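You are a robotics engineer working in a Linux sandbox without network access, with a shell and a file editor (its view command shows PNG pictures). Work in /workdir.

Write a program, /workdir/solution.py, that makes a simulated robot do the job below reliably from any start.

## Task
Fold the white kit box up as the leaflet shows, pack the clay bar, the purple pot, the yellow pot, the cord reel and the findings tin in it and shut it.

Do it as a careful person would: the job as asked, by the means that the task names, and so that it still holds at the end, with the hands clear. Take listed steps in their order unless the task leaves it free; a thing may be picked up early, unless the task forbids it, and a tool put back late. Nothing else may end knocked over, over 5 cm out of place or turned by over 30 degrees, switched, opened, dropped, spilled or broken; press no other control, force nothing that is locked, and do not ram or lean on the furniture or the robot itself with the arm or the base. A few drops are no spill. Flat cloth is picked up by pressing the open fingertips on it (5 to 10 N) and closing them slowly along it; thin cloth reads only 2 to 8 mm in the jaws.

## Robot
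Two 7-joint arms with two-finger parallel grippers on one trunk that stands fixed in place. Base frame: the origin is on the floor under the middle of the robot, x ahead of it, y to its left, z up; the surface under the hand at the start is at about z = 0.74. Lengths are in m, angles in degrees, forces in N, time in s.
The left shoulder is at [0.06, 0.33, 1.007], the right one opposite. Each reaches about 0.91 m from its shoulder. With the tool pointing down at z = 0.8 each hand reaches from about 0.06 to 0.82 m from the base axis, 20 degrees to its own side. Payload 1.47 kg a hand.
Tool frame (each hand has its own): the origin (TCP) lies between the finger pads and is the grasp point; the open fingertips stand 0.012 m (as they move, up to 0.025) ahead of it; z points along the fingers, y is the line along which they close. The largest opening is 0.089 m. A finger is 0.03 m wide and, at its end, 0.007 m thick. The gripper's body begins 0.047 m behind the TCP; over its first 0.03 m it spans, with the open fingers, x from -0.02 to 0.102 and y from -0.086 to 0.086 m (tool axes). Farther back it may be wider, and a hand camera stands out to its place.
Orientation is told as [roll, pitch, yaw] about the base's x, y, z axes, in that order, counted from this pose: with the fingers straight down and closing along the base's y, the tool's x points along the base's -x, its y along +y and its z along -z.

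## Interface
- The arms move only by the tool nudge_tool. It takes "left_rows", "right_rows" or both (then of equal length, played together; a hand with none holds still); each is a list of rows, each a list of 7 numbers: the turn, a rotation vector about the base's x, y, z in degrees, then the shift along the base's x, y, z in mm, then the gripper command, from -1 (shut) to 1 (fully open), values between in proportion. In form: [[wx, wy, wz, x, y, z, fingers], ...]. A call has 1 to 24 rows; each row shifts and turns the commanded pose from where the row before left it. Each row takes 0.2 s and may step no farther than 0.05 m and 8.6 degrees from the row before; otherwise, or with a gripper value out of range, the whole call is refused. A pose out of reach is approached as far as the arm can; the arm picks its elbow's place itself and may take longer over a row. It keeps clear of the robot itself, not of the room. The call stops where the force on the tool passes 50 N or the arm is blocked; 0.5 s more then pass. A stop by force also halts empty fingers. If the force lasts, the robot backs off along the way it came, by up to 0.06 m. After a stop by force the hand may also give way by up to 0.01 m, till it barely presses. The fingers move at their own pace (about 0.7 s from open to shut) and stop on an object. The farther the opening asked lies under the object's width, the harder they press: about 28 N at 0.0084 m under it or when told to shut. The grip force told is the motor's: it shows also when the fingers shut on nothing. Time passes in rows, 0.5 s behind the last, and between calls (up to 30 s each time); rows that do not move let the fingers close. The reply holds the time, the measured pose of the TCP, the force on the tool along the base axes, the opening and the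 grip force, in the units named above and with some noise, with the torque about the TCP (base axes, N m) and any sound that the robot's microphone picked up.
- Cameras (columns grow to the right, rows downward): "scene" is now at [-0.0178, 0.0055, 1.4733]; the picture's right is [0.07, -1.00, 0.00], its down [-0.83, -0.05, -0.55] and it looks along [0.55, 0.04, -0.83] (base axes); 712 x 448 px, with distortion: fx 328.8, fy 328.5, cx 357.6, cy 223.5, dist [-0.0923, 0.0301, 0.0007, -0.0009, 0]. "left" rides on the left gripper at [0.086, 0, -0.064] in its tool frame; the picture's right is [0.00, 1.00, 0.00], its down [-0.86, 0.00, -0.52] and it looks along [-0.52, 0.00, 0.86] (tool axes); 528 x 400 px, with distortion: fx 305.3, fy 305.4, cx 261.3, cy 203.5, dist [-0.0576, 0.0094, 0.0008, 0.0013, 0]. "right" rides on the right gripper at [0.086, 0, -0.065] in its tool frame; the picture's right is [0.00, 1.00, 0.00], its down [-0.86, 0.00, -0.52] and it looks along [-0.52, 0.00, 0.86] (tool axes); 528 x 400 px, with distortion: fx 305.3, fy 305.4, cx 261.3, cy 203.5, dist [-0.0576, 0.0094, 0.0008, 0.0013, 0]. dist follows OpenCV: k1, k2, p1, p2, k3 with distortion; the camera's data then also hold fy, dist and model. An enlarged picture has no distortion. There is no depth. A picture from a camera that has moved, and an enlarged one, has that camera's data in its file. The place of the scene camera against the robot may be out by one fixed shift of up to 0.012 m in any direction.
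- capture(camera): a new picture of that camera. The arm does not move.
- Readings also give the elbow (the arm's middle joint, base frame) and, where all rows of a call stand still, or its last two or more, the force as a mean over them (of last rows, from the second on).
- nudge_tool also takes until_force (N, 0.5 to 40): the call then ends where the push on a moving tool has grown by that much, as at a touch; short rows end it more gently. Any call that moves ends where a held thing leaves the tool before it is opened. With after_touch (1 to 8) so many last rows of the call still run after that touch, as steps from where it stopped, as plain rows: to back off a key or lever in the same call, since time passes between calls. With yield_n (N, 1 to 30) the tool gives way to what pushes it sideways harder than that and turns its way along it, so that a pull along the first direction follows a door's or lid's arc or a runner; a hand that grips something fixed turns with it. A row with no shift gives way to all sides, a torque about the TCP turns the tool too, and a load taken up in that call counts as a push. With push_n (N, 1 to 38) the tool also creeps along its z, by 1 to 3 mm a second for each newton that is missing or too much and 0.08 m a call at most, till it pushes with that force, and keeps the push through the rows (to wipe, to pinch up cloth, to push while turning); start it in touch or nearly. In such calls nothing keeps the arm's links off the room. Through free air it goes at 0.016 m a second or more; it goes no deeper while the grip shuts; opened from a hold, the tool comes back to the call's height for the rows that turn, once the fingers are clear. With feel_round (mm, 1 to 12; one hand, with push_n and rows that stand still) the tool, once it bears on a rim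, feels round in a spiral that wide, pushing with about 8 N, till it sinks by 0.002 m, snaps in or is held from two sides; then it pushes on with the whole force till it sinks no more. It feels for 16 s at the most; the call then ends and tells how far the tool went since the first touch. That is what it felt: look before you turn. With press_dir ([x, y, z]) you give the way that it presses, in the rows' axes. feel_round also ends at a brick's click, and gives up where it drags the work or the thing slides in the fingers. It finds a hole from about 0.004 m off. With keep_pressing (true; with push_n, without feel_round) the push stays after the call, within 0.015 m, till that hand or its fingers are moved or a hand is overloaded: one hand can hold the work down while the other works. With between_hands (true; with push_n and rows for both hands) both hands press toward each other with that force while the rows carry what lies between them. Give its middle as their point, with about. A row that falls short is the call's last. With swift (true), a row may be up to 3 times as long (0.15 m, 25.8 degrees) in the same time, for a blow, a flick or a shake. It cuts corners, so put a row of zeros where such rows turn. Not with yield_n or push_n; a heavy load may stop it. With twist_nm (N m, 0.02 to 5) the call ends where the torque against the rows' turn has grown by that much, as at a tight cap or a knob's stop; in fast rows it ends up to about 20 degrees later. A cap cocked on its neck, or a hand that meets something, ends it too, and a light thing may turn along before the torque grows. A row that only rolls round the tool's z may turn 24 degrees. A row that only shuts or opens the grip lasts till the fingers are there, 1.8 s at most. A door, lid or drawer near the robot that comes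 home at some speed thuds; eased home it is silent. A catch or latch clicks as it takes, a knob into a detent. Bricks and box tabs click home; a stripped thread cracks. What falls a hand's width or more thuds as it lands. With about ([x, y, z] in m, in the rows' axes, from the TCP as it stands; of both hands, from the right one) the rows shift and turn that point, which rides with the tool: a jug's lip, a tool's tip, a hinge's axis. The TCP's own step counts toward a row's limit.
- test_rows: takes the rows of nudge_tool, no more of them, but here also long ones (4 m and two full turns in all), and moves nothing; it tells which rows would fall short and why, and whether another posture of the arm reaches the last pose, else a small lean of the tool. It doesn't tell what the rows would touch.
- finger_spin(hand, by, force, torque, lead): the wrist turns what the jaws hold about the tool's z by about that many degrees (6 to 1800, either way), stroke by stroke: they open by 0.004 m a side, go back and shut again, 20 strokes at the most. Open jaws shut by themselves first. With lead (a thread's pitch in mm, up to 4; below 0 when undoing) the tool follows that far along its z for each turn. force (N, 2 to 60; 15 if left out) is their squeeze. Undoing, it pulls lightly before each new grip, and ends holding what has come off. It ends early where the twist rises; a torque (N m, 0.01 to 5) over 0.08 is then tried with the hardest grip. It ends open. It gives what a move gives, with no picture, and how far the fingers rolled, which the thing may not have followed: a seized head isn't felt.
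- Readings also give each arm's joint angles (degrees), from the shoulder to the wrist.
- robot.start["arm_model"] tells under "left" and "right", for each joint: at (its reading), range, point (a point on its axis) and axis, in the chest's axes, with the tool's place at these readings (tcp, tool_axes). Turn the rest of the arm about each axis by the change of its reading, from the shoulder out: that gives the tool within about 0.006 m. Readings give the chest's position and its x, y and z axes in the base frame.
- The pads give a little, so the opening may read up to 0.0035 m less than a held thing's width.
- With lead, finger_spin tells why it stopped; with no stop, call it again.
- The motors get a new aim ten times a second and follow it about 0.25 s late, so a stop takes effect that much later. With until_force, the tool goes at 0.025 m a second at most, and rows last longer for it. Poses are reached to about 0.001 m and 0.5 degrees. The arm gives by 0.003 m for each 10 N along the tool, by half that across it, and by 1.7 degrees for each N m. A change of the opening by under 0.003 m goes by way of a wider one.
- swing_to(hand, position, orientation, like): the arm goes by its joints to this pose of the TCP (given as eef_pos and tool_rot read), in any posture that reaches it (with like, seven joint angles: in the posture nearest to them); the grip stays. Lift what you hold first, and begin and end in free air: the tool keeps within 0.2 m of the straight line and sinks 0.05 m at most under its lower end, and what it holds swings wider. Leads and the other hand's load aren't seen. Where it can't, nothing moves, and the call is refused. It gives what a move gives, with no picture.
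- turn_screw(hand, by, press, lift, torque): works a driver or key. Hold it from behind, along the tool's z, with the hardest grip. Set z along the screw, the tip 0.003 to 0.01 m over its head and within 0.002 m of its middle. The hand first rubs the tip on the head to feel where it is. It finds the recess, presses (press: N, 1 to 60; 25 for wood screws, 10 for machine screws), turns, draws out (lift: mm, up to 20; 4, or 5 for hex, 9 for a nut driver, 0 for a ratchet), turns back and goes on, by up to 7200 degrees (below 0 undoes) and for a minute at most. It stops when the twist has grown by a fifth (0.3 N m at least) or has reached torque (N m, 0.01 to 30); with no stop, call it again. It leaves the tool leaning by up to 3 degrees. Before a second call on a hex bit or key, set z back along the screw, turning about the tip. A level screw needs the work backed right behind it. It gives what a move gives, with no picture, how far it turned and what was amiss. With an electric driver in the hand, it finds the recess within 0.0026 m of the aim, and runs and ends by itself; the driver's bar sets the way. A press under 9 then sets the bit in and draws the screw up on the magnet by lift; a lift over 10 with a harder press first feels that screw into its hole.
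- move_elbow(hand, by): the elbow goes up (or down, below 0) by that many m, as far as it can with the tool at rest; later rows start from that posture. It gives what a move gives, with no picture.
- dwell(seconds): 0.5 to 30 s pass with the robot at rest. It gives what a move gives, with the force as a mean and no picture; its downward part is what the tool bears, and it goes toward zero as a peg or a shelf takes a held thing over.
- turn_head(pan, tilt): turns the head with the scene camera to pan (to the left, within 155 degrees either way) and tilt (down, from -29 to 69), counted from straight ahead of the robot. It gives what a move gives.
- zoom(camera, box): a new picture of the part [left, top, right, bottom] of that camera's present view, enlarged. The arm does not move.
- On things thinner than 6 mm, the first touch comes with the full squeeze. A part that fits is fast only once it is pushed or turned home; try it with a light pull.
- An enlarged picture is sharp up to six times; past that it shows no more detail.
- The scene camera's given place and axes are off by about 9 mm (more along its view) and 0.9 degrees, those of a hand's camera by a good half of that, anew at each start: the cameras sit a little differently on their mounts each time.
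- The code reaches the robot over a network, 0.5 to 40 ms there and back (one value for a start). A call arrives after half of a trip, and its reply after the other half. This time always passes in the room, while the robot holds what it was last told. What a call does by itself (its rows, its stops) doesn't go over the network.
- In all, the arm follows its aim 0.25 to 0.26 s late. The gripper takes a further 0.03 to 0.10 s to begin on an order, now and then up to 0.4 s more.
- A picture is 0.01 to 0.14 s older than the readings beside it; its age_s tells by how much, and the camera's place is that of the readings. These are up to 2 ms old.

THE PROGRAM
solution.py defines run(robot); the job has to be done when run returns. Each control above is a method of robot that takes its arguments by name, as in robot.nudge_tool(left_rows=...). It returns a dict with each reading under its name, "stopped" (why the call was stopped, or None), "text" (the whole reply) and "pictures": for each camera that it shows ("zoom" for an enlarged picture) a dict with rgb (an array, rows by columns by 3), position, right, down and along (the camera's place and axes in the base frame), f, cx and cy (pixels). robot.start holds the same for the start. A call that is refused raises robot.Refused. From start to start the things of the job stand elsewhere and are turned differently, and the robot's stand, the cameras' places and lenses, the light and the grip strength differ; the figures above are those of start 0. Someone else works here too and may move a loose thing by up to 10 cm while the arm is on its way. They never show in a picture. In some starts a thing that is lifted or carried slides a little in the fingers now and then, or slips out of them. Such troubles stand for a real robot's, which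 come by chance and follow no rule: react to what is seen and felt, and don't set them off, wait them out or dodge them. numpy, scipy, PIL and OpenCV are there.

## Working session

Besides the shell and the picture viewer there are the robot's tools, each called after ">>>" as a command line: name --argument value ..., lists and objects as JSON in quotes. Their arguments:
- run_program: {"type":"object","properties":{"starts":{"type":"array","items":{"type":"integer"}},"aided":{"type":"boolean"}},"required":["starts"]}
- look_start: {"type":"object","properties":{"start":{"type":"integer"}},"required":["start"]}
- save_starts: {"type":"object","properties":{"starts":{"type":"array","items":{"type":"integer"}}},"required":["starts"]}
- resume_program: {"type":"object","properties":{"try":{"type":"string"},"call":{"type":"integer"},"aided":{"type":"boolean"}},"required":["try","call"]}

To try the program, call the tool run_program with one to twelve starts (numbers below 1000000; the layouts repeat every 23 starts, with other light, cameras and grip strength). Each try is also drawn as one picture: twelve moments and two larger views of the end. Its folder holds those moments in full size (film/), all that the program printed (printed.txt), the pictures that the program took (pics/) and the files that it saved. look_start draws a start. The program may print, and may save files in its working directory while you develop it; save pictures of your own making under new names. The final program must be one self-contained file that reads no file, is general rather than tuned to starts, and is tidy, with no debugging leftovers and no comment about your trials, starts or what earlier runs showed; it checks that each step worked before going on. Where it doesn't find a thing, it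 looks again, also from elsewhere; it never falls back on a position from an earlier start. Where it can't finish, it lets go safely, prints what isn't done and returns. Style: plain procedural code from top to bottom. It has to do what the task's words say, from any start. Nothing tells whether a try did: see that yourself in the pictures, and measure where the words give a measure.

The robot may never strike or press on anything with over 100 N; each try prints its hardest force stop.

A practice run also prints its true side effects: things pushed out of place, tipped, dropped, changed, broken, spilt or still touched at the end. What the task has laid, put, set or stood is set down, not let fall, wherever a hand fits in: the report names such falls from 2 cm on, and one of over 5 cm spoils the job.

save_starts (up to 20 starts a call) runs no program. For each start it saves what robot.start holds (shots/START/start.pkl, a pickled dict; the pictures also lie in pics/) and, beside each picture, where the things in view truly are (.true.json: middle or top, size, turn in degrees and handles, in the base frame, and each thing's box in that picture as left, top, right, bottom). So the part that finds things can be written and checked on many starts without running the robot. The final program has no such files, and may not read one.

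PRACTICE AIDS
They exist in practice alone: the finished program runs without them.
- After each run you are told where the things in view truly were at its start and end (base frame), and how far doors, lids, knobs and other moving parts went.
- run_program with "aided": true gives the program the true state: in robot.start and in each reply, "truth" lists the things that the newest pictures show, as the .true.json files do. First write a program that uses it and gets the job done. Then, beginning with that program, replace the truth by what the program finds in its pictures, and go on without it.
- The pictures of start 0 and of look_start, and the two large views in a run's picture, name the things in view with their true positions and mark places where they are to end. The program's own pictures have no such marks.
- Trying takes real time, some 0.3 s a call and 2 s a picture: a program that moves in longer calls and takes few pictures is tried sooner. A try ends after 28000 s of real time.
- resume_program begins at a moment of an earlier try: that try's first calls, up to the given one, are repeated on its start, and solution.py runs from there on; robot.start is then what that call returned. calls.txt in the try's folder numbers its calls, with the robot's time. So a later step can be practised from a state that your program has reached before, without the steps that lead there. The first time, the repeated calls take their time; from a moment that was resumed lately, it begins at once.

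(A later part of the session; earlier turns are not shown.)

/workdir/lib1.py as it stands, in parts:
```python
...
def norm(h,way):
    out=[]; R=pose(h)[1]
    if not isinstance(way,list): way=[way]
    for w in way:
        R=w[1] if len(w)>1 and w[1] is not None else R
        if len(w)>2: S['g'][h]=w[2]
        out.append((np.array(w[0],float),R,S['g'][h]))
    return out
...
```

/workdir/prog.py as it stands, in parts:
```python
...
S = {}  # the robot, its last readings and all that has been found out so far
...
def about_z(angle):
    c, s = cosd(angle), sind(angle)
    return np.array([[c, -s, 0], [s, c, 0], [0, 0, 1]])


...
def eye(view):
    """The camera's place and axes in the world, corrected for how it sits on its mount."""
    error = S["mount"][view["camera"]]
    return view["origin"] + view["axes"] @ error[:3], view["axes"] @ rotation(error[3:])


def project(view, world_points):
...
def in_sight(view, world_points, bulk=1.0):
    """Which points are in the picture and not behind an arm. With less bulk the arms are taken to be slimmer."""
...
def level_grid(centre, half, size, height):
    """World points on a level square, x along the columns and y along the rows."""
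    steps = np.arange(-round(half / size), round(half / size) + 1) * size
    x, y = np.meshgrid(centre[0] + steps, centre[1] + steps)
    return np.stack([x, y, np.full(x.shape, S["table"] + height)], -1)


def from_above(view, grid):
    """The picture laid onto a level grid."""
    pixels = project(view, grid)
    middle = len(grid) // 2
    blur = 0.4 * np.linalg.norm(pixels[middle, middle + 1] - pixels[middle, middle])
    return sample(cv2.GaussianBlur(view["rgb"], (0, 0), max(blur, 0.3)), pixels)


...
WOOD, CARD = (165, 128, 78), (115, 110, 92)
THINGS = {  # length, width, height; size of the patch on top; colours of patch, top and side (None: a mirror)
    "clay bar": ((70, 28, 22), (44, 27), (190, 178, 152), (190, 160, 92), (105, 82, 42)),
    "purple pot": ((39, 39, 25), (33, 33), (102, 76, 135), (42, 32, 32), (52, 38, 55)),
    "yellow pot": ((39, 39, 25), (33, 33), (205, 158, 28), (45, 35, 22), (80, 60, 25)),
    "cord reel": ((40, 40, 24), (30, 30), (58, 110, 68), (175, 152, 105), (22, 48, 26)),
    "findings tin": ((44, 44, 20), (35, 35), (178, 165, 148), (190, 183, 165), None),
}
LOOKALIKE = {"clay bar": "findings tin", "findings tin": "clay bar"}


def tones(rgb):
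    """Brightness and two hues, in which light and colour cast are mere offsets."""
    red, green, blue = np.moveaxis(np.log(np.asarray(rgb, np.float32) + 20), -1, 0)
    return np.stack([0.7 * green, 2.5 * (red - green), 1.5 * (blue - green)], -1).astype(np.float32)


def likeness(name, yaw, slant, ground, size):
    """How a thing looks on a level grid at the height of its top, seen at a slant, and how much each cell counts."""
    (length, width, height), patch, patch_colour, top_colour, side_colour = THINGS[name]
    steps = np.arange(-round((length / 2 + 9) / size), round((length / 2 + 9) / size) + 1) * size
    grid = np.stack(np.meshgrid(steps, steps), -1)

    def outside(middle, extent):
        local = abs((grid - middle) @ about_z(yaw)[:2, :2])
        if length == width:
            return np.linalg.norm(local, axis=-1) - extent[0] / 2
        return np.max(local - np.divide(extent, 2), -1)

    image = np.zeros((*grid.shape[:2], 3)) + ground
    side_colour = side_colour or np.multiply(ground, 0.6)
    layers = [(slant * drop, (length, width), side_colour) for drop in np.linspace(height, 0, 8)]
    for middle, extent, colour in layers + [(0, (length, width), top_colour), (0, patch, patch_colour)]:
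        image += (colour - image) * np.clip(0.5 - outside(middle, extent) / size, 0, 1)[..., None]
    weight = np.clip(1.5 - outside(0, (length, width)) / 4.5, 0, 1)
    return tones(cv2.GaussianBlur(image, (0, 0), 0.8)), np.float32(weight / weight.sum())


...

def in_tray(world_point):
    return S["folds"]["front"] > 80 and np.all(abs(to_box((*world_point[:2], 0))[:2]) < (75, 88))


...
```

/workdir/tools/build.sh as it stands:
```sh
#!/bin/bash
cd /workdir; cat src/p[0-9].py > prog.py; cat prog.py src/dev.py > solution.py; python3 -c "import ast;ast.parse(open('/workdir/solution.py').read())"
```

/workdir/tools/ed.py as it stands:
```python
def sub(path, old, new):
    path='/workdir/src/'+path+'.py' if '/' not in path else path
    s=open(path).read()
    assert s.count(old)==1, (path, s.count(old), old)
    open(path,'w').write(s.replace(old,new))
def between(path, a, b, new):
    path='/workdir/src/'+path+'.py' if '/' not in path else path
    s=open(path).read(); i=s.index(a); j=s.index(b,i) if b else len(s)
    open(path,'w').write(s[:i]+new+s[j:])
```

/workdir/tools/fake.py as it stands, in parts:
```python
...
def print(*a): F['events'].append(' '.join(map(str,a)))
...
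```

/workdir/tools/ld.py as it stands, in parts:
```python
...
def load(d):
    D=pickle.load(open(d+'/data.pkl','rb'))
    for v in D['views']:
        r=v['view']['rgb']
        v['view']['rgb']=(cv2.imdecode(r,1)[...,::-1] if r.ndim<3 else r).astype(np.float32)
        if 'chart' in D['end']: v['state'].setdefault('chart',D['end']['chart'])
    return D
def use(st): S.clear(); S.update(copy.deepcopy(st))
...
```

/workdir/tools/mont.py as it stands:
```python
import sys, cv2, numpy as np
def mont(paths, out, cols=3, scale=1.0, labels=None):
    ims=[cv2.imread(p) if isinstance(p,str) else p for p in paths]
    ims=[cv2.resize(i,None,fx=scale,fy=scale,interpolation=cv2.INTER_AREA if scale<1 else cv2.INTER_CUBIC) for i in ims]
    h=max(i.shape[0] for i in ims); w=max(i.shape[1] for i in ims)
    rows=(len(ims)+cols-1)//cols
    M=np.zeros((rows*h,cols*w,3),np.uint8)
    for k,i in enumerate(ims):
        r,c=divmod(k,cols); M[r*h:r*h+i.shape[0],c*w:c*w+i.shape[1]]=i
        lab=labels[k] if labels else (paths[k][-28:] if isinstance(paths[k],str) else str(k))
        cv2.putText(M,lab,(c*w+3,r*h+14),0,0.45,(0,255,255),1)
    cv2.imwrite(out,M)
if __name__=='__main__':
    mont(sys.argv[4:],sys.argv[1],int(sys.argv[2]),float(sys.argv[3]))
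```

>>> run_program --starts '[55]' --aided true

```text
start 55: the program ran to its end; ended at 355 s after 225 calls; force stops 0; side effects: none; picture: runs/098_start55/film.png
truly, at the start (base frame, m): white kit box middle [0.583, 0.093, 0.741], turned -25.0 degrees; clay bar middle [0.729, -0.109, 0.751], turned 162.0 degrees; white kit box inside top [0.584, 0.094, 0.743], turned -25.0 degrees; purple pot middle [0.824, 0.213, 0.752], turned 65.0 degrees; yellow pot middle [0.782, 0.054, 0.752], turned 51.0 degrees; cord reel middle [0.581, -0.285, 0.752], turned 38.0 degrees; findings tin middle [0.608, -0.172, 0.75], turned 53.0 degrees; white kit box left side middle [0.48, 0.14, 0.741], turned to 0.0 degrees (shut 90.0, open 0.0); white kit box inner wall middle [0.517, -0.05, 0.741], turned to -0.0 degrees (shut 90.0, open 0.0); white kit box left back ear middle [0.522, 0.232, 0.741], turned to 0.0 degrees (shut 90.0, open 0.0); white kit box wall top middle [0.529, -0.025, 0.741], turned to -0.0 degrees (shut 90.0, open 0.0); white kit box left front ear middle [0.437, 0.047, 0.741], turned to -0.0 degrees (shut 90.0, open 0.0); white kit box front wall middle [0.541, 0.001, 0.741], turned to -0.0 degrees (shut 90.0, open 0.0); white kit box right front ear middle [0.643, -0.048, 0.741], turned to -0.0 degrees (shut 90.0, open 0.0); white kit box back wall middle [0.625, 0.184, 0.741], turned to -0.0 degrees (shut 90.0, open 0.0); white kit box left lid wing middle [0.573, 0.318, 0.741], turned to 0.0 degrees (shut 90.0, open 0.0)
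truly, at the end (base frame, m): white kit box middle [0.583, 0.092, 0.741], turned -25.0 degrees; clay bar middle [0.729, -0.109, 0.751], turned 162.0 degrees; white kit box inside top [0.584, 0.094, 0.743], turned -25.0 degrees; purple pot middle [0.695, -0.333, 0.759], turned 142.0 degrees; yellow pot middle [0.487, -0.176, 0.759], turned -131.0 degrees; cord reel middle [0.547, -0.246, 0.76], turned 156.0 degrees; findings tin middle [0.641, -0.276, 0.762], turned 168.0 degrees; white kit box left lid wing middle [0.574, 0.318, 0.741], turned to -0.0 degrees (shut 90.0, open 0.0); white kit box left back ear middle [0.522, 0.231, 0.742], turned to 0.0 degrees (shut 90.0, open 0.0); white kit box lid middle [0.666, 0.272, 0.742], turned to -0.0 degrees (shut 90.0, open 0.0); white kit box back wall middle [0.626, 0.184, 0.741], turned to 0.0 degrees (shut 90.0, open 0.0); white kit box lid flap middle [0.704, 0.355, 0.741], turned to 0.0 degrees (shut 90.0, open 0.0); white kit box left side middle [0.48, 0.14, 0.742], turned to 0.0 degrees (shut 90.0, open 0.0); white kit box right lid wing middle [0.761, 0.231, 0.742], turned to 0.0 degrees (shut 90.0, open 0.0); white kit box right back ear middle [0.728, 0.136, 0.742], turned to 0.0 degrees (shut 90.0, open 0.0); white kit box inner wall middle [0.518, -0.05, 0.742], turned to -0.0 degrees (shut 90.0, open 0.0)
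truly, parts that move: white kit box left side turns from 90 (shut) to 0 (open) degrees: 0 at the start, 0 to 0 on the way, 0 at the end; white kit box inner wall turns from 90 (shut) to 0 (open) degrees: -0 at the start, -0 to -0 on the way, -0 at the end; white kit box left back ear turns from 90 (shut) to 0 (open) degrees: 0 at the start, 0 to 0 on the way, 0 at the end; white kit box wall top turns from 90 (shut) to 0 (open) degrees: -0 at the start, -0 to -0 on the way, -0 at the end; white kit box left front ear turns from 90 (shut) to 0 (open) degrees: -0 at the start, -0 to -0 on the way, 0 at the end; white kit box front wall turns from 90 (shut) to 0 (open) degrees: -0 at the start, -0 to -0 on the way, 0 at the end; white kit box right front ear turns from 90 (shut) to 0 (open) degrees: -0 at the start, -0 to -0 on the way, 0 at the end; white kit box back wall turns from 90 (shut) to 0 (open) degrees: -0 at the start, -0 to -0 on the way, 0 at the end
Trouble in topple: the cord reel has moved
The box is folded, packed and shut.
```

```bash
cd /workdir; d=$(ls -d runs/* | tail -1); grep 'TEST\|TOPP\|PRINT\|>>' $d/log.txt | cut -c1-330; grep -o '<[a-z]*\[[^>]*>' $d/log.txt | tr '\n' ' ' | sed 's/ b\[[^]]*\]//g'
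```

```text
>> raise_arms at call 0
>> probe_reach at call 4
TEST 314 -355 -4 24 wrist [209. -348. 259.] -6 every row is in reach
TEST 284 -433 -76 24 wrist [258. -331. 259.] -3 every row is in reach
TEST 284 -433 -60 30 wrist [219. -320. 247.] -20 every row is in reach
TEST 300 -330 -70 0 wrist [300. -330. 276.] 1 every row is in reach
TEST 270 -255 -70 0 wrist [270. -255. 276.] -79 every row is in reach
TEST 270 -255 0 18 wrist [190. -255. 268.] -101 every row is in reach
TEST 270 -255 180 0 wrist [270. -255. 276.] -79 every row is in reach
TEST 300 -100 0 24 wrist [195. -100. 259.] -249 every row is in reach
TEST 300 -100 0 36 wrist [146. -100. 233.] -260 every row is in reach
TEST 300 100 0 24 wrist [195. 100. 259.] -432 every row is in reach
TEST 300 -255 0 30 wrist [170. -255. 247.] -105 every row is in reach
TEST 340 -355 0 24 wrist [235. -355. 259.] 6 every row is in reach
>> find_box at call 16
>> survey at call 50
>> <lambda> at call 61
>> topple cord reel at call 61
PRINT Trouble in topple: the cord reel has moved
TOPPLED cord reel top toward 245.0347120112886
>> topple findings tin at call 85
TOPPLED findings tin top toward 245.0347120112886
>> topple yellow pot at call 100
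TOPPLED yellow pot top toward 485.0347120112886
>> topple purple pot at call 132
TOPPLED purple pot top toward 575.0347120112887
>> shoot at call 164
PRINT The box is folded, packed and shut.
<clay[729 -109 751 0]> <purple[824 213 752 0]> <yellow[782 54 752 0]> <cord[581 -285 752 0]> <findings[608 -172 750 0]> <cord[626 -251 752 0]> <cord[630 -248 752 0]> <cord[630 -244 769 1]> <cord[557 -242 799 73]> <cord[549 -241 801 78]> <cord[550 -241 762 78]> <cord[547 -246 760 90]> <findings[606 -173 767 0]> <findings[640 -268 800 78]> <findings[642 -268 762 78]> <findings[641 -276 762 98]> <yellow[781 53 771 0]> <yellow[686 -167 793 0]> <yellow[688 -166 753 0]> <yellow[686 -167 769 0]> <yellow[499 -180 800 75]> <yellow[491 -181 801 78]> <yellow[491 -179 761 78]> <yellow[487 -176 759 88]> <purple[821 211 771 0]> <purple[654 -134 791 0]> <purple[646 -150 792 0]> <purple[646 -151 753 0]> <purple[644 -153 768 0]> <purple[702 -330 806 78]> <purple[701 -330 761 78]> <purple[698 -333 759 88]> <purple[696 -336 760 94]> <purple[695 -333 759 88]> 
```

```bash
cd /workdir; cat > tools/t_lie.py <<'E'
exec(open('/workdir/tools/ld.py').read())
D=load(sys.argv[1]); first=int(sys.argv[2])
vs=[v for v in D['views'] if v['n']>first]
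rows=[]
for name in sys.argv[3].split(','):
    row=[]
    for v in vs:
        use(v['state'])
        if name not in v['truth']: continue
        c=np.array(v['truth'][name]['centre'])*1000
        if not in_sight(v['view'],c[None],.6)[0]: continue
        p=project(v['view'],c); k=v['view']['focus'][0]/np.linalg.norm(c-eye(v['view'])[0])*42
        if k<30: continue
        M=np.array([[k/80,0,p[0]-k],[0,k/80,p[1]-k]])
        row.append(cv2.warpAffine(v['view']['rgb'],M,(160,160),flags=cv2.INTER_CUBIC|cv2.WARP_INVERSE_MAP))
    row=row[:1]+row[-8:]
    rows.append(np.hstack(row+[np.zeros((160,160,3))]*(9-len(row))))
cv2.imwrite('/workdir/tmp.png',np.vstack(rows)[...,::-1].clip(0,255).astype(np.uint8))
print(vs[-1]['truth'][name])
E
python3 tools/t_lie.py runs/098_start55 164 "purple pot,yellow pot,cord reel,findings tin,clay bar"
```

```text
{'name': 'clay bar', 'centre': [0.729, -0.109, 0.751], 'size': [0.07, 0.028, 0.022], 'yaw': 162.0, 'tilt': 0, 'foot_top_z': [0.74, 0.762]}
```

View /workdir/tmp.png

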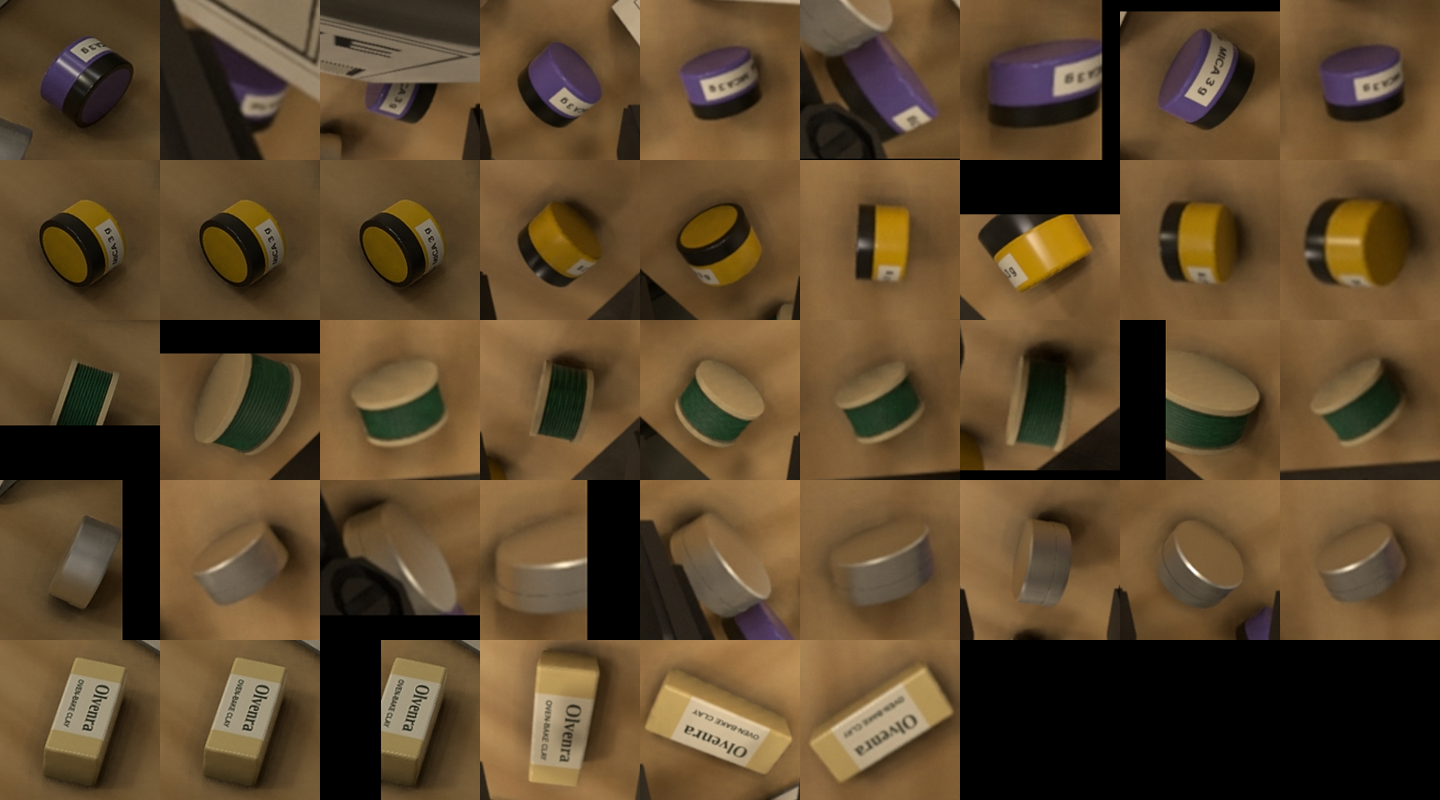

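```bash
cd /workdir; python3 - <<'E'
exec(open('tools/ed.py').read())
between('p3','LOOKALIKE =','def tones','''BANDS = {  # from the underside up: from where to where each colour shows on a thing that has toppled
    "clay bar": [(0, 22, (190, 160, 92))],
    "purple pot": [(0, 15, (102, 70, 140)), (15, 25, (42, 32, 32))],
    "yellow pot": [(0, 15, (200, 145, 25)), (15, 25, (45, 35, 22))],
    "cord reel": [(0, 24, (175, 148, 98)), (2.5, 21.5, (30, 78, 48))],
    "findings tin": [(0, 20, (135, 122, 108))],
}
LOOKALIKE = {"clay bar": "findings tin", "findings tin": "clay bar"}
TILTS = (0, 90, 180)  # upright; on its side, with its top toward its own y; upside down


def size_of(name, tilt=None):
    """A thing's length, width and height as it lies."""
    length, width, height = THINGS[name][0]
    return (length, height, width) if (S["tilt"][name] if tilt is None else tilt) == 90 else (length, width, height)


''')
between('p3','def likeness','def in_tray','''def slices(name, tilt, ground):
    """A thing as level slices, the lowest first: each its depth under the top, shift along y, extent and colour."""
    _, patch, patch_colour, top_colour, side_colour = THINGS[name]
    length, width, height = size_of(name, tilt)
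    if length == height:
        parts = []
        for drop in np.linspace(height - 1, 1, 14):
            chord, patch_chord = 2 * np.sqrt((np.square([length / 2, patch[0] / 2]) - (drop - height / 2) ** 2).clip(0))
            light = 1 - 0.5 * drop / height
            parts += [(drop, (low + high - width) / 2, (chord, high - low), light * np.array(colour))
                      for low, high, colour in BANDS[name]]
            parts += [(drop, width / 2 - 1, (patch_chord, 2), light * np.array(patch_colour))] * bool(patch_chord)
        return parts
    if tilt:
        patch_colour = top_colour = BANDS[name][0][2]
    sides = [(drop, 0, (length, width), side_colour or np.multiply(ground, 0.6)) for drop in np.linspace(height, 0, 8)]
    return sides + [(0, 0, (length, width), top_colour), (0, 0, patch, patch_colour)]


def likeness(name, tilt, yaw, slant, ground, size):
    """How a thing looks on a level grid at the height of its top, seen at a slant, and how much each cell counts."""
    length, width, height = size_of(name, tilt)
    steps = np.arange(-round((length / 2 + 9) / size), round((length / 2 + 9) / size) + 1) * size
    grid, slant = (way @ about_z(yaw)[:2, :2] for way in (np.stack(np.meshgrid(steps, steps), -1), slant))
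    widest = height / 2 if length == height else 0

    def outside(drop, aside, extent):
        local = abs(grid - slant * (drop - widest) - (0, aside))
        if length == width:
            return np.linalg.norm(local, axis=-1) - extent[0] / 2
        return np.maximum(local[..., 0] - extent[0] / 2, local[..., 1] - extent[1] / 2)

    image = np.zeros((*grid.shape[:2], 3)) + ground
    for *shape, colour in slices(name, tilt, ground):
        image += (colour - image) * np.clip(0.5 - outside(*shape) / size, 0, 1)[..., None]
    weight = np.clip(1.5 - outside(widest, 0, (length, width + widest / 2)) / 4.5, 0, 1)
    return tones(cv2.GaussianBlur(image, (0, 0), 0.8)), np.float32(weight / weight.sum())


def thing_scores(view, name, tilt, centre, reach, size):
    """Over a level grid round a world point: how well the thing fits at each place, and at which yaw."""
    length, width, height = size_of(name, tilt)
    ground, floor = (CARD, 3) if in_tray(centre) else (WOOD, 0)
    rim, level = round((length / 2 + 9) / size), height / 2 if length == height else height
    grid = level_grid(centre, (round(reach / size) + rim) * size, size, floor + level)
    image = tones(cv2.GaussianBlur(from_above(view, grid), (0, 0), 0.6))
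    grid = grid[rim:-rim, rim:-rim]
    ray = eye(view)[0] - grid[len(grid) // 2, len(grid) // 2]
    yaws = np.arange(0, 360, 12) if length == height else np.arange(0, 180 if length != width else 1, 4 * size)
    scores = []
    for yaw in yaws:
        shape, weight = likeness(name, tilt, yaw, ray[:2] / (ray[2] + level), ground, size)
        shape -= np.tensordot(weight, shape, 2)
        strength = np.sum(weight[..., None] * shape ** 2)
        spread = np.sum(cv2.filter2D(image ** 2, -1, weight) - cv2.filter2D(image, -1, weight) ** 2, -1)
        overlap = cv2.matchTemplate(image, weight[..., None] * shape, cv2.TM_CCORR)
        scores.append(overlap / np.sqrt(strength * np.maximum(spread[rim:-rim, rim:-rim], 0.4 * strength)))
    return grid, np.max(scores, 0) * in_sight(view, grid, 0.75), yaws[np.argmax(scores, 0)]


def spot(view, name, tilt, centre, reach, size):
    """How well the thing fits at its best place within reach of a world point, and that place with its yaw."""
    grid, scores, yaws = thing_scores(view, name, tilt, centre, reach, size)
    if name in LOOKALIKE and reach > 15:
        rival = thing_scores(view, LOOKALIKE[name], 0, centre, reach, size)[1].astype(np.float32)
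        scores *= scores > cv2.dilate(rival, np.ones((round(40 / size) | 1,) * 2))
    best = np.unravel_index(np.argmax(scores), scores.shape)
    return scores[best], np.array([*grid[best][:2], yaws[best]])


''')
sub('p3','"""How a thing looks on a level grid at the height of its top, seen','"""How a thing looks on a level grid through its widest part, seen')
E
tools/build.sh; cat > tools/t_lie2.py <<'E'
exec(open('/workdir/tools/ld.py').read())
D=load(sys.argv[1]); first=int(sys.argv[2]); every=int(sys.argv[3])
for name in THINGS:
  for cam in ('scene','hand'):
    out=[]
    for v in [v for v in D['views'] if v['n']>first and (v['view']['camera']=='scene')==(cam=='scene')]:
        use(v['state'])
        if name not in v['truth']: continue
        c=np.array(v['truth'][name]['centre'])*1000
        if not in_sight(v['view'],c+np.array([(25,0,0),(-25,0,0),(0,25,0),(0,-25,0)]),.75).all(): continue
        out.append((v,c))
    s=''
    for v,c in out[::every][:6]:
        use(v['state']); t=time.time(); r=[spot(v['view'],name,t,c,20,2) for t in TILTS]; k=round(v['truth'][name]['tilt']/90)
        s+='/'.join(f'{100*x[0]:.0f}' for x in r)+f' e{np.linalg.norm(r[k][1][:2]-c[:2]):.0f}'+(f' top{(r[1][1][2]+90)%360:.0f}' if k==1 else '')+' | '
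    print(name[:6],cam,s)
print(time.time()-t)
E
python3 tools/t_lie2.py runs/098_start55 164 1;  python3 tools/t_lie2.py runs/093_start54 39 4
```

```text
clay b scene 87/55/62 e2 | 90/53/63 e3 | 
clay b hand 84/49/51 e2 | 89/-0/-0 e0 | 87/52/56 e0 | 
purple scene 51/55/44 e4 top222 | 51/64/47 e4 top210 | 51/64/48 e4 top210 | 
purple hand 43/48/37 e10 top210 | 58/73/54 e6 top246 | 55/67/49 e3 top234 | 49/84/43 e4 top234 | 54/64/49 e3 top234 | 59/73/54 e2 top246 | 
yellow scene 61/65/54 e11 top270 | 58/64/49 e16 top306 | 58/64/49 e16 top306 | 
yellow hand 81/86/74 e4 top126 | 54/76/45 e3 top126 | 63/80/50 e3 top126 | 76/82/66 e2 top126 | 62/81/69 e3 top126 | 
cord r scene 63/90/41 e2 top66 | 66/94/36 e4 top246 | 66/94/36 e4 top246 | 66/94/36 e4 top246 | 
cord r hand 47/85/4 e4 top246 | 64/92/25 e2 top246 | 64/95/28 e3 top246 | 66/94/29 e2 top246 | 67/94/11 e6 top246 | 66/95/54 e3 top246 | 
findin scene -0/-0/-0 e28 top342 | -0/-0/-0 e28 top342 | -0/-0/-0 e28 top342 | -0/-0/-0 e28 top342 | 
findin hand 0/77/0 e9 top66 | -0/74/-0 e8 top54 | -0/84/-0 e10 top66 | 0/-0/0 e28 top90 | 0/66/0 e7 top78 | 
0.6792500019073486
clay b scene 92/-0/59 e2 | 92/-0/58 e2 | 92/-0/58 e2 | 85/0/56 e0 | 77/0/52 e0 | 77/0/52 e0 | 
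clay b hand 
purple scene 88/74/81 e0 | 87/74/81 e0 | 88/74/81 e0 | 91/71/84 e0 | 76/66/65 e0 | 75/66/65 e2 | 
purple hand 87/81/78 e0 | 
yellow scene 70/75/69 e4 | 69/74/69 e4 | 70/74/69 e4 | 69/74/69 e2 | 69/74/68 e4 | 96/58/79 e0 | 
yellow hand 84/48/68 e0 | 
cord r scene 76/65/47 e0 | 86/60/41 e2 | 86/61/41 e2 | 87/61/42 e0 | 87/59/43 e0 | 76/65/46 e0 | 
cord r hand 85/68/40 e0 | 
findin scene 89/0/80 e2 | 89/0/80 e2 | 89/0/79 e2 | 90/0/79 e2 | 90/0/80 e2 | 89/0/79 e0 | 
findin hand 83/72/77 e2 | 
0.5672695636749268
```

```bash
cd /workdir; python3 - <<'E'
exec(open('tools/ed.py').read())
between('p3','THINGS = {','LOOKALIKE =','''THINGS = {  # length, width, height; size and colour of the patch on top; bands of colour, from and to which height
    "clay bar": ((70, 28, 22), (44, 27), (190, 178, 152), [(0, 22, (190, 160, 92))]),
    "purple pot": ((39, 39, 25), (33, 33), (102, 76, 135), [(0, 15, (115, 88, 140)), (15, 25, (42, 32, 32))]),
    "yellow pot": ((39, 39, 25), (33, 33), (205, 158, 28), [(0, 15, (200, 152, 45)), (15, 25, (45, 35, 22))]),
    "cord reel": ((40, 40, 24), (30, 30), (58, 110, 68), [(0, 24, (175, 152, 105)), (2.5, 21.5, (30, 78, 48))]),
    "findings tin": ((44, 44, 20), (35, 35), (178, 165, 148), [(0, 20, (190, 183, 165))]),
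}
''')
between('p3','def slices','def likeness','''def slices(name, tilt, ground):
    """A thing as level slices, the lowest first: each its depth under the top, shift along y, extent and colour."""
    _, patch, patch_colour, bands = THINGS[name]
    length, width, height = size_of(name, tilt)
    parts = []
    if length == height:
        if name == "findings tin":  # its upright faces mirror the ground
            bands = [(0, width, ground), (2, width - 2, (150, 138, 122))]
        for drop in np.linspace(height - 1, 1, 14):
            chord, patch_chord = 2 * np.sqrt((np.square([length / 2, patch[0] / 2]) - (drop - height / 2) ** 2).clip(0))
            strips = [(chord, *band) for band in bands] + [(patch_chord, width - 2, width, patch_colour)]
            parts += [(drop, (low + high - width) / 2, (long, high - low), np.multiply(colour, 1 - drop / height / 2))
                      for long, low, high, colour in strips if long]
        return parts
    for drop in np.linspace(height, 0, 8):
        colour = [colour for low, high, colour in bands if low <= (0 if tilt else height - drop) <= high][-1]
        side = np.multiply(ground if name == "findings tin" else colour, 0.57)
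        parts.append((drop, 0, (length, width), side if drop else colour))
    return parts if tilt else parts + [(0, 0, patch, patch_colour)]


''')
sub('p3','''        colour = [colour for low, high, colour in bands if low <= (0 if tilt else height - drop) <= high][-1]
''','''        level = {0: height - drop, 90: 0, 180: drop}[tilt]
        colour = [colour for low, high, colour in bands if low <= level <= high][-1]
''')
E
tools/build.sh; python3 tools/t_lie2.py runs/098_start55 164 1;  python3 tools/t_lie2.py runs/093_start54 39 4; python3 - <<'E'
exec(open('/workdir/tools/ld.py').read())
D=load('/workdir/runs/098_start55')
vs=[v for v in D['views'] if v['n']>164 and v['view']['camera']=='scene']
cv2.imwrite('/workdir/tmp.png',np.hstack([vs[3]['view']['rgb'],vs[5]['view']['rgb']])[...,::-1])
E
```

```text
clay b scene 87/0/49 e0 | 90/-0/52 e2 | 
clay b hand 83/0/45 e2 | 88/-0/0 e0 | 87/0/0 e0 | 
purple scene 47/61/53 e0 top222 | 47/69/56 e3 top210 | 47/69/56 e3 top210 | 
purple hand 42/55/39 e10 top222 | 54/77/59 e6 top246 | 53/73/51 e3 top234 | 48/84/42 e2 top234 | 52/71/51 e3 top234 | 56/77/57 e3 top234 | 
yellow scene 59/62/46 e13 top270 | 55/75/43 e2 top126 | 55/75/43 e2 top126 | 
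yellow hand 78/82/66 e4 top126 | 54/80/40 e2 top126 | 63/77/45 e3 top126 | 75/79/58 e2 top126 | 63/78/70 e3 top126 | 
cord r scene 63/90/42 e2 top66 | 66/94/37 e4 top246 | 66/94/37 e4 top246 | 66/94/37 e4 top246 | 
cord r hand 45/85/4 e4 top246 | 63/92/27 e2 top246 | 63/95/29 e3 top246 | 66/94/30 e2 top246 | 66/94/14 e6 top246 | 66/95/54 e3 top246 | 
findin scene -0/0/-0 e28 top354 | -0/0/-0 e28 top354 | -0/0/-0 e28 top354 | -0/0/-0 e28 top354 | 
findin hand 0/77/0 e9 top66 | -0/76/-0 e4 top246 | -0/81/0 e10 top66 | 0/68/0 e6 top246 | 0/71/0 e3 top246 | 
0.5385441780090332
clay b scene 90/-0/-0 e2 | 90/-0/-0 e2 | 90/-0/-0 e2 | 85/0/50 e0 | 78/0/0 e2 | 78/0/0 e2 | 
clay b hand 
purple scene 88/73/81 e2 | 88/73/80 e2 | 88/73/81 e2 | 95/70/80 e0 | 79/65/63 e0 | 78/65/63 e0 | 
purple hand 89/79/75 e0 | 
yellow scene 56/73/81 e2 | 56/73/81 e2 | 57/72/81 e2 | 56/73/81 e2 | 56/73/80 e2 | 97/68/67 e0 | 
yellow hand 79/67/59 e0 | 
cord r scene 72/65/49 e0 | 85/60/44 e2 | 86/61/44 e2 | 86/61/44 e0 | 85/59/45 e0 | 73/65/48 e0 | 
cord r hand 84/68/40 e0 | 
findin scene 89/0/92 e2 | 89/0/92 e2 | 89/0/91 e2 | 90/0/91 e2 | 90/0/92 e2 | 89/0/91 e0 | 
findin hand 82/72/86 e2 | 
0.5626058578491211[ WARN:0@0.989] global loadsave.cpp:1063 imwrite_ Unsupported depth image for selected encoder is fallbacked to CV_8U.
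```

View /workdir/tmp.png

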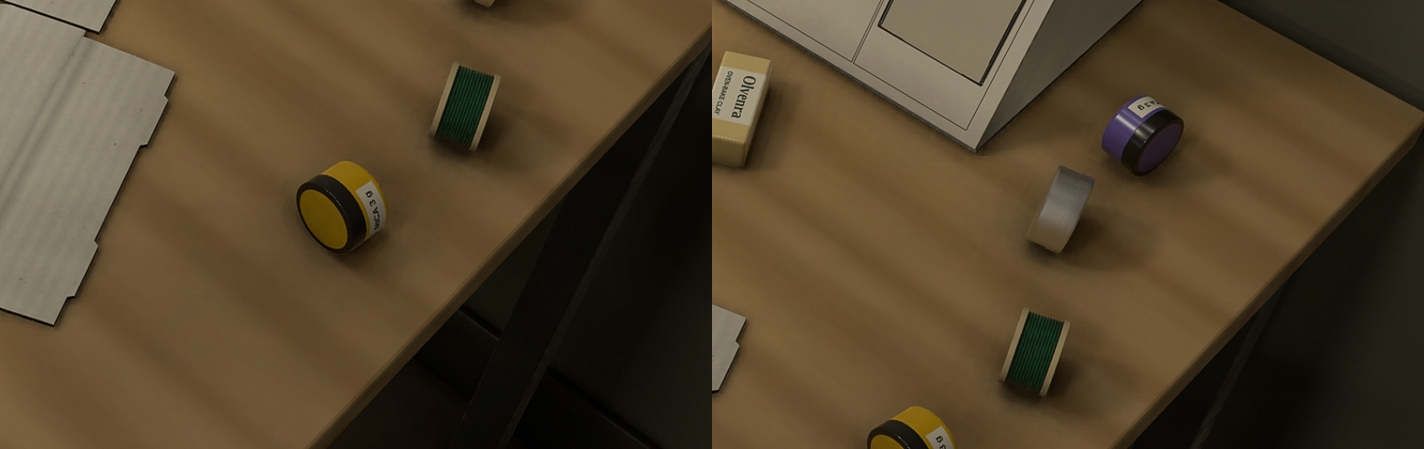

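```bash
cd /workdir; cat > tools/mksight.py <<'E'
exec(open('/workdir/tools/ld.py').read())
out=[]
for d in sorted(glob.glob('/workdir/runs/0[789]*_start*')):
    try: D=pickle.load(open(d+'/data.pkl','rb'))
    except Exception: continue
    if len(D['views'])<30 or 'start' not in d or d.split('/')[-1][:3] in('096',): continue
    seen={}
    for v in D['views']:
        st=v['state']; V=dict(v['view'])
        if not st.get('things') or not np.any(st['mount']['scene']): continue
        S.clear(); S.update(st); V['rgb']=np.zeros((448,712,0) if V['camera']=='scene' else (400,528,0))
        for name in THINGS:
            if name not in v['truth']: continue
            c=np.array(v['truth'][name]['centre'])*1000; dist=np.linalg.norm(c-eye(V)[0])
            if V['focus'][0]/dist<.8 or st['panel']=='lid' or (V['camera']!='scene' and dist>230): continue
            if not in_sight(V,c+np.array([(20,0,10),(-20,0,10),(0,20,10),(0,-20,10)])*(1 if V['camera']=='scene' else (0,0,1)),.75).all(): continue
            if V['camera']!='scene' and abs(project(V,c)[0]-264)>40: continue
            key=(name,V['camera']=='scene',*(c//15))
            k=V['focus'][0]/dist-np.linalg.norm(project(V,c)-V['middle'])/300
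            if key not in seen or k>seen[key][0]: seen[key]=(k,{'run':d.split('/')[-1],'n':v['n'],'name':name,'c':c,'tilt':v['truth'][name]['tilt'],'view':v['view'],'state':{k:st[k] for k in ('mount','box','table','folds')}})
    out+=[x for _,x in seen.values()]
pickle.dump(out,open('/tmp/sight.pkl','wb')); print(len(out))
E
python3 tools/mksight.py; cat > tools/t_sight.py <<'E'
exec(open('/workdir/tools/ld.py').read())
OLD={}; exec(open('/workdir/prog_092.py').read(),OLD)
X=[x for x in pickle.load(open('/tmp/sight.pkl','rb')) if x['tilt']<10]
def crop(x):
    V=x['V']; p=project(V,x['c']); k=V['focus'][0]/np.linalg.norm(x['c']-eye(V)[0])*45
    return cv2.warpAffine(V['rgb'],np.array([[k/70,0,p[0]-k],[0,k/70,p[1]-k]]),(140,140),flags=cv2.INTER_CUBIC|cv2.WARP_INVERSE_MAP).clip(0,255).astype(np.uint8)
for x in X:
    S.update(x['state']); OLD['S'].update(x['state'])
    x['V']={**x['view'],'rgb':cv2.imdecode(x['view']['rgb'],1)[...,::-1].astype(np.float32)}
    x['old']=OLD['spot'](x['V'],x['name'],x['c'],8,2)[1]; x['new']=spot(x['V'],x['name'],0,x['c'],8,2)[0]; x['down']=spot(x['V'],x['name'],180,x['c'],8,2)[0]
    x['side']=spot(x['V'],x['name'],90,x['c'],14,2)[0] if x['new']<.8 else 0
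    x['crop']=crop(x); del x['V']
rows=[]
for name in THINGS:
    row=[]
    for head in (1,0):
        Y=sorted([x for x in X if x['name']==name and (x['view']['camera']=='scene')==head],key=lambda x:x['new'])
        print(name[:6],head,len(Y),*[k+str((100*np.percentile([x[k] for x in Y],[0,5,20,50])).astype(int)) for k in ('old','new')],*[k+'-up'+str((100*np.percentile([x[k]-x['new'] for x in Y],[80,95,100])).astype(int)) for k in ('side','down')])
        for x in Y[:7 if head else 3]: row.append(cv2.putText(x['crop'].copy(),'%.0f %.0f %.0f %.0f'%tuple(100*x[k] for k in ('old','new','side','down')),(2,12),0,.45,(0,255,255)))
    rows.append(np.hstack(row))
cv2.imwrite('/workdir/tmp.png',np.vstack(rows)[...,::-1])
E
python3 tools/t_sight.py
```

```text
600
clay b 1 84 old[50 78 84 89] new[52 79 84 88] side-up[-84 -45 -14] down-up[-33 -29 -16]
clay b 0 43 old[69 78 80 84] new[74 77 80 84] side-up[-80 -37 -34] down-up[-33 -30 -28]
purple 1 84 old[73 76 79 88] new[76 79 81 92] side-up[-81 -11  -8] down-up[-16 -15 -15]
purple 0 38 old[83 85 86 87] new[83 84 85 88] side-up[-85 -84 -83] down-up[-10  -9  -9]
yellow 1 84 old[83 89 91 94] new[87 90 92 96] side-up[-92 -90 -87] down-up[-26 -25 -24]
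yellow 0 40 old[64 86 91 93] new[64 87 91 93] side-up[-91 -85 -12] down-up[-26 -22 -10]
cord r 1 79 old[70 74 79 86] new[68 73 77 85] side-up[-23 -19 -12] down-up[-50 -48 -46]
cord r 0 36 old[71 75 86 86] new[69 73 85 86] side-up[-85 -14  -7] down-up[-51 -45 -31]
findin 1 73 old[53 56 61 82] new[52 55 60 82] side-up[-7 -1  7] down-up[2 3 4]
findin 0 31 old[63 74 78 81] new[63 73 78 80] side-up[-19 -11  -5] down-up[4 4 4]
```

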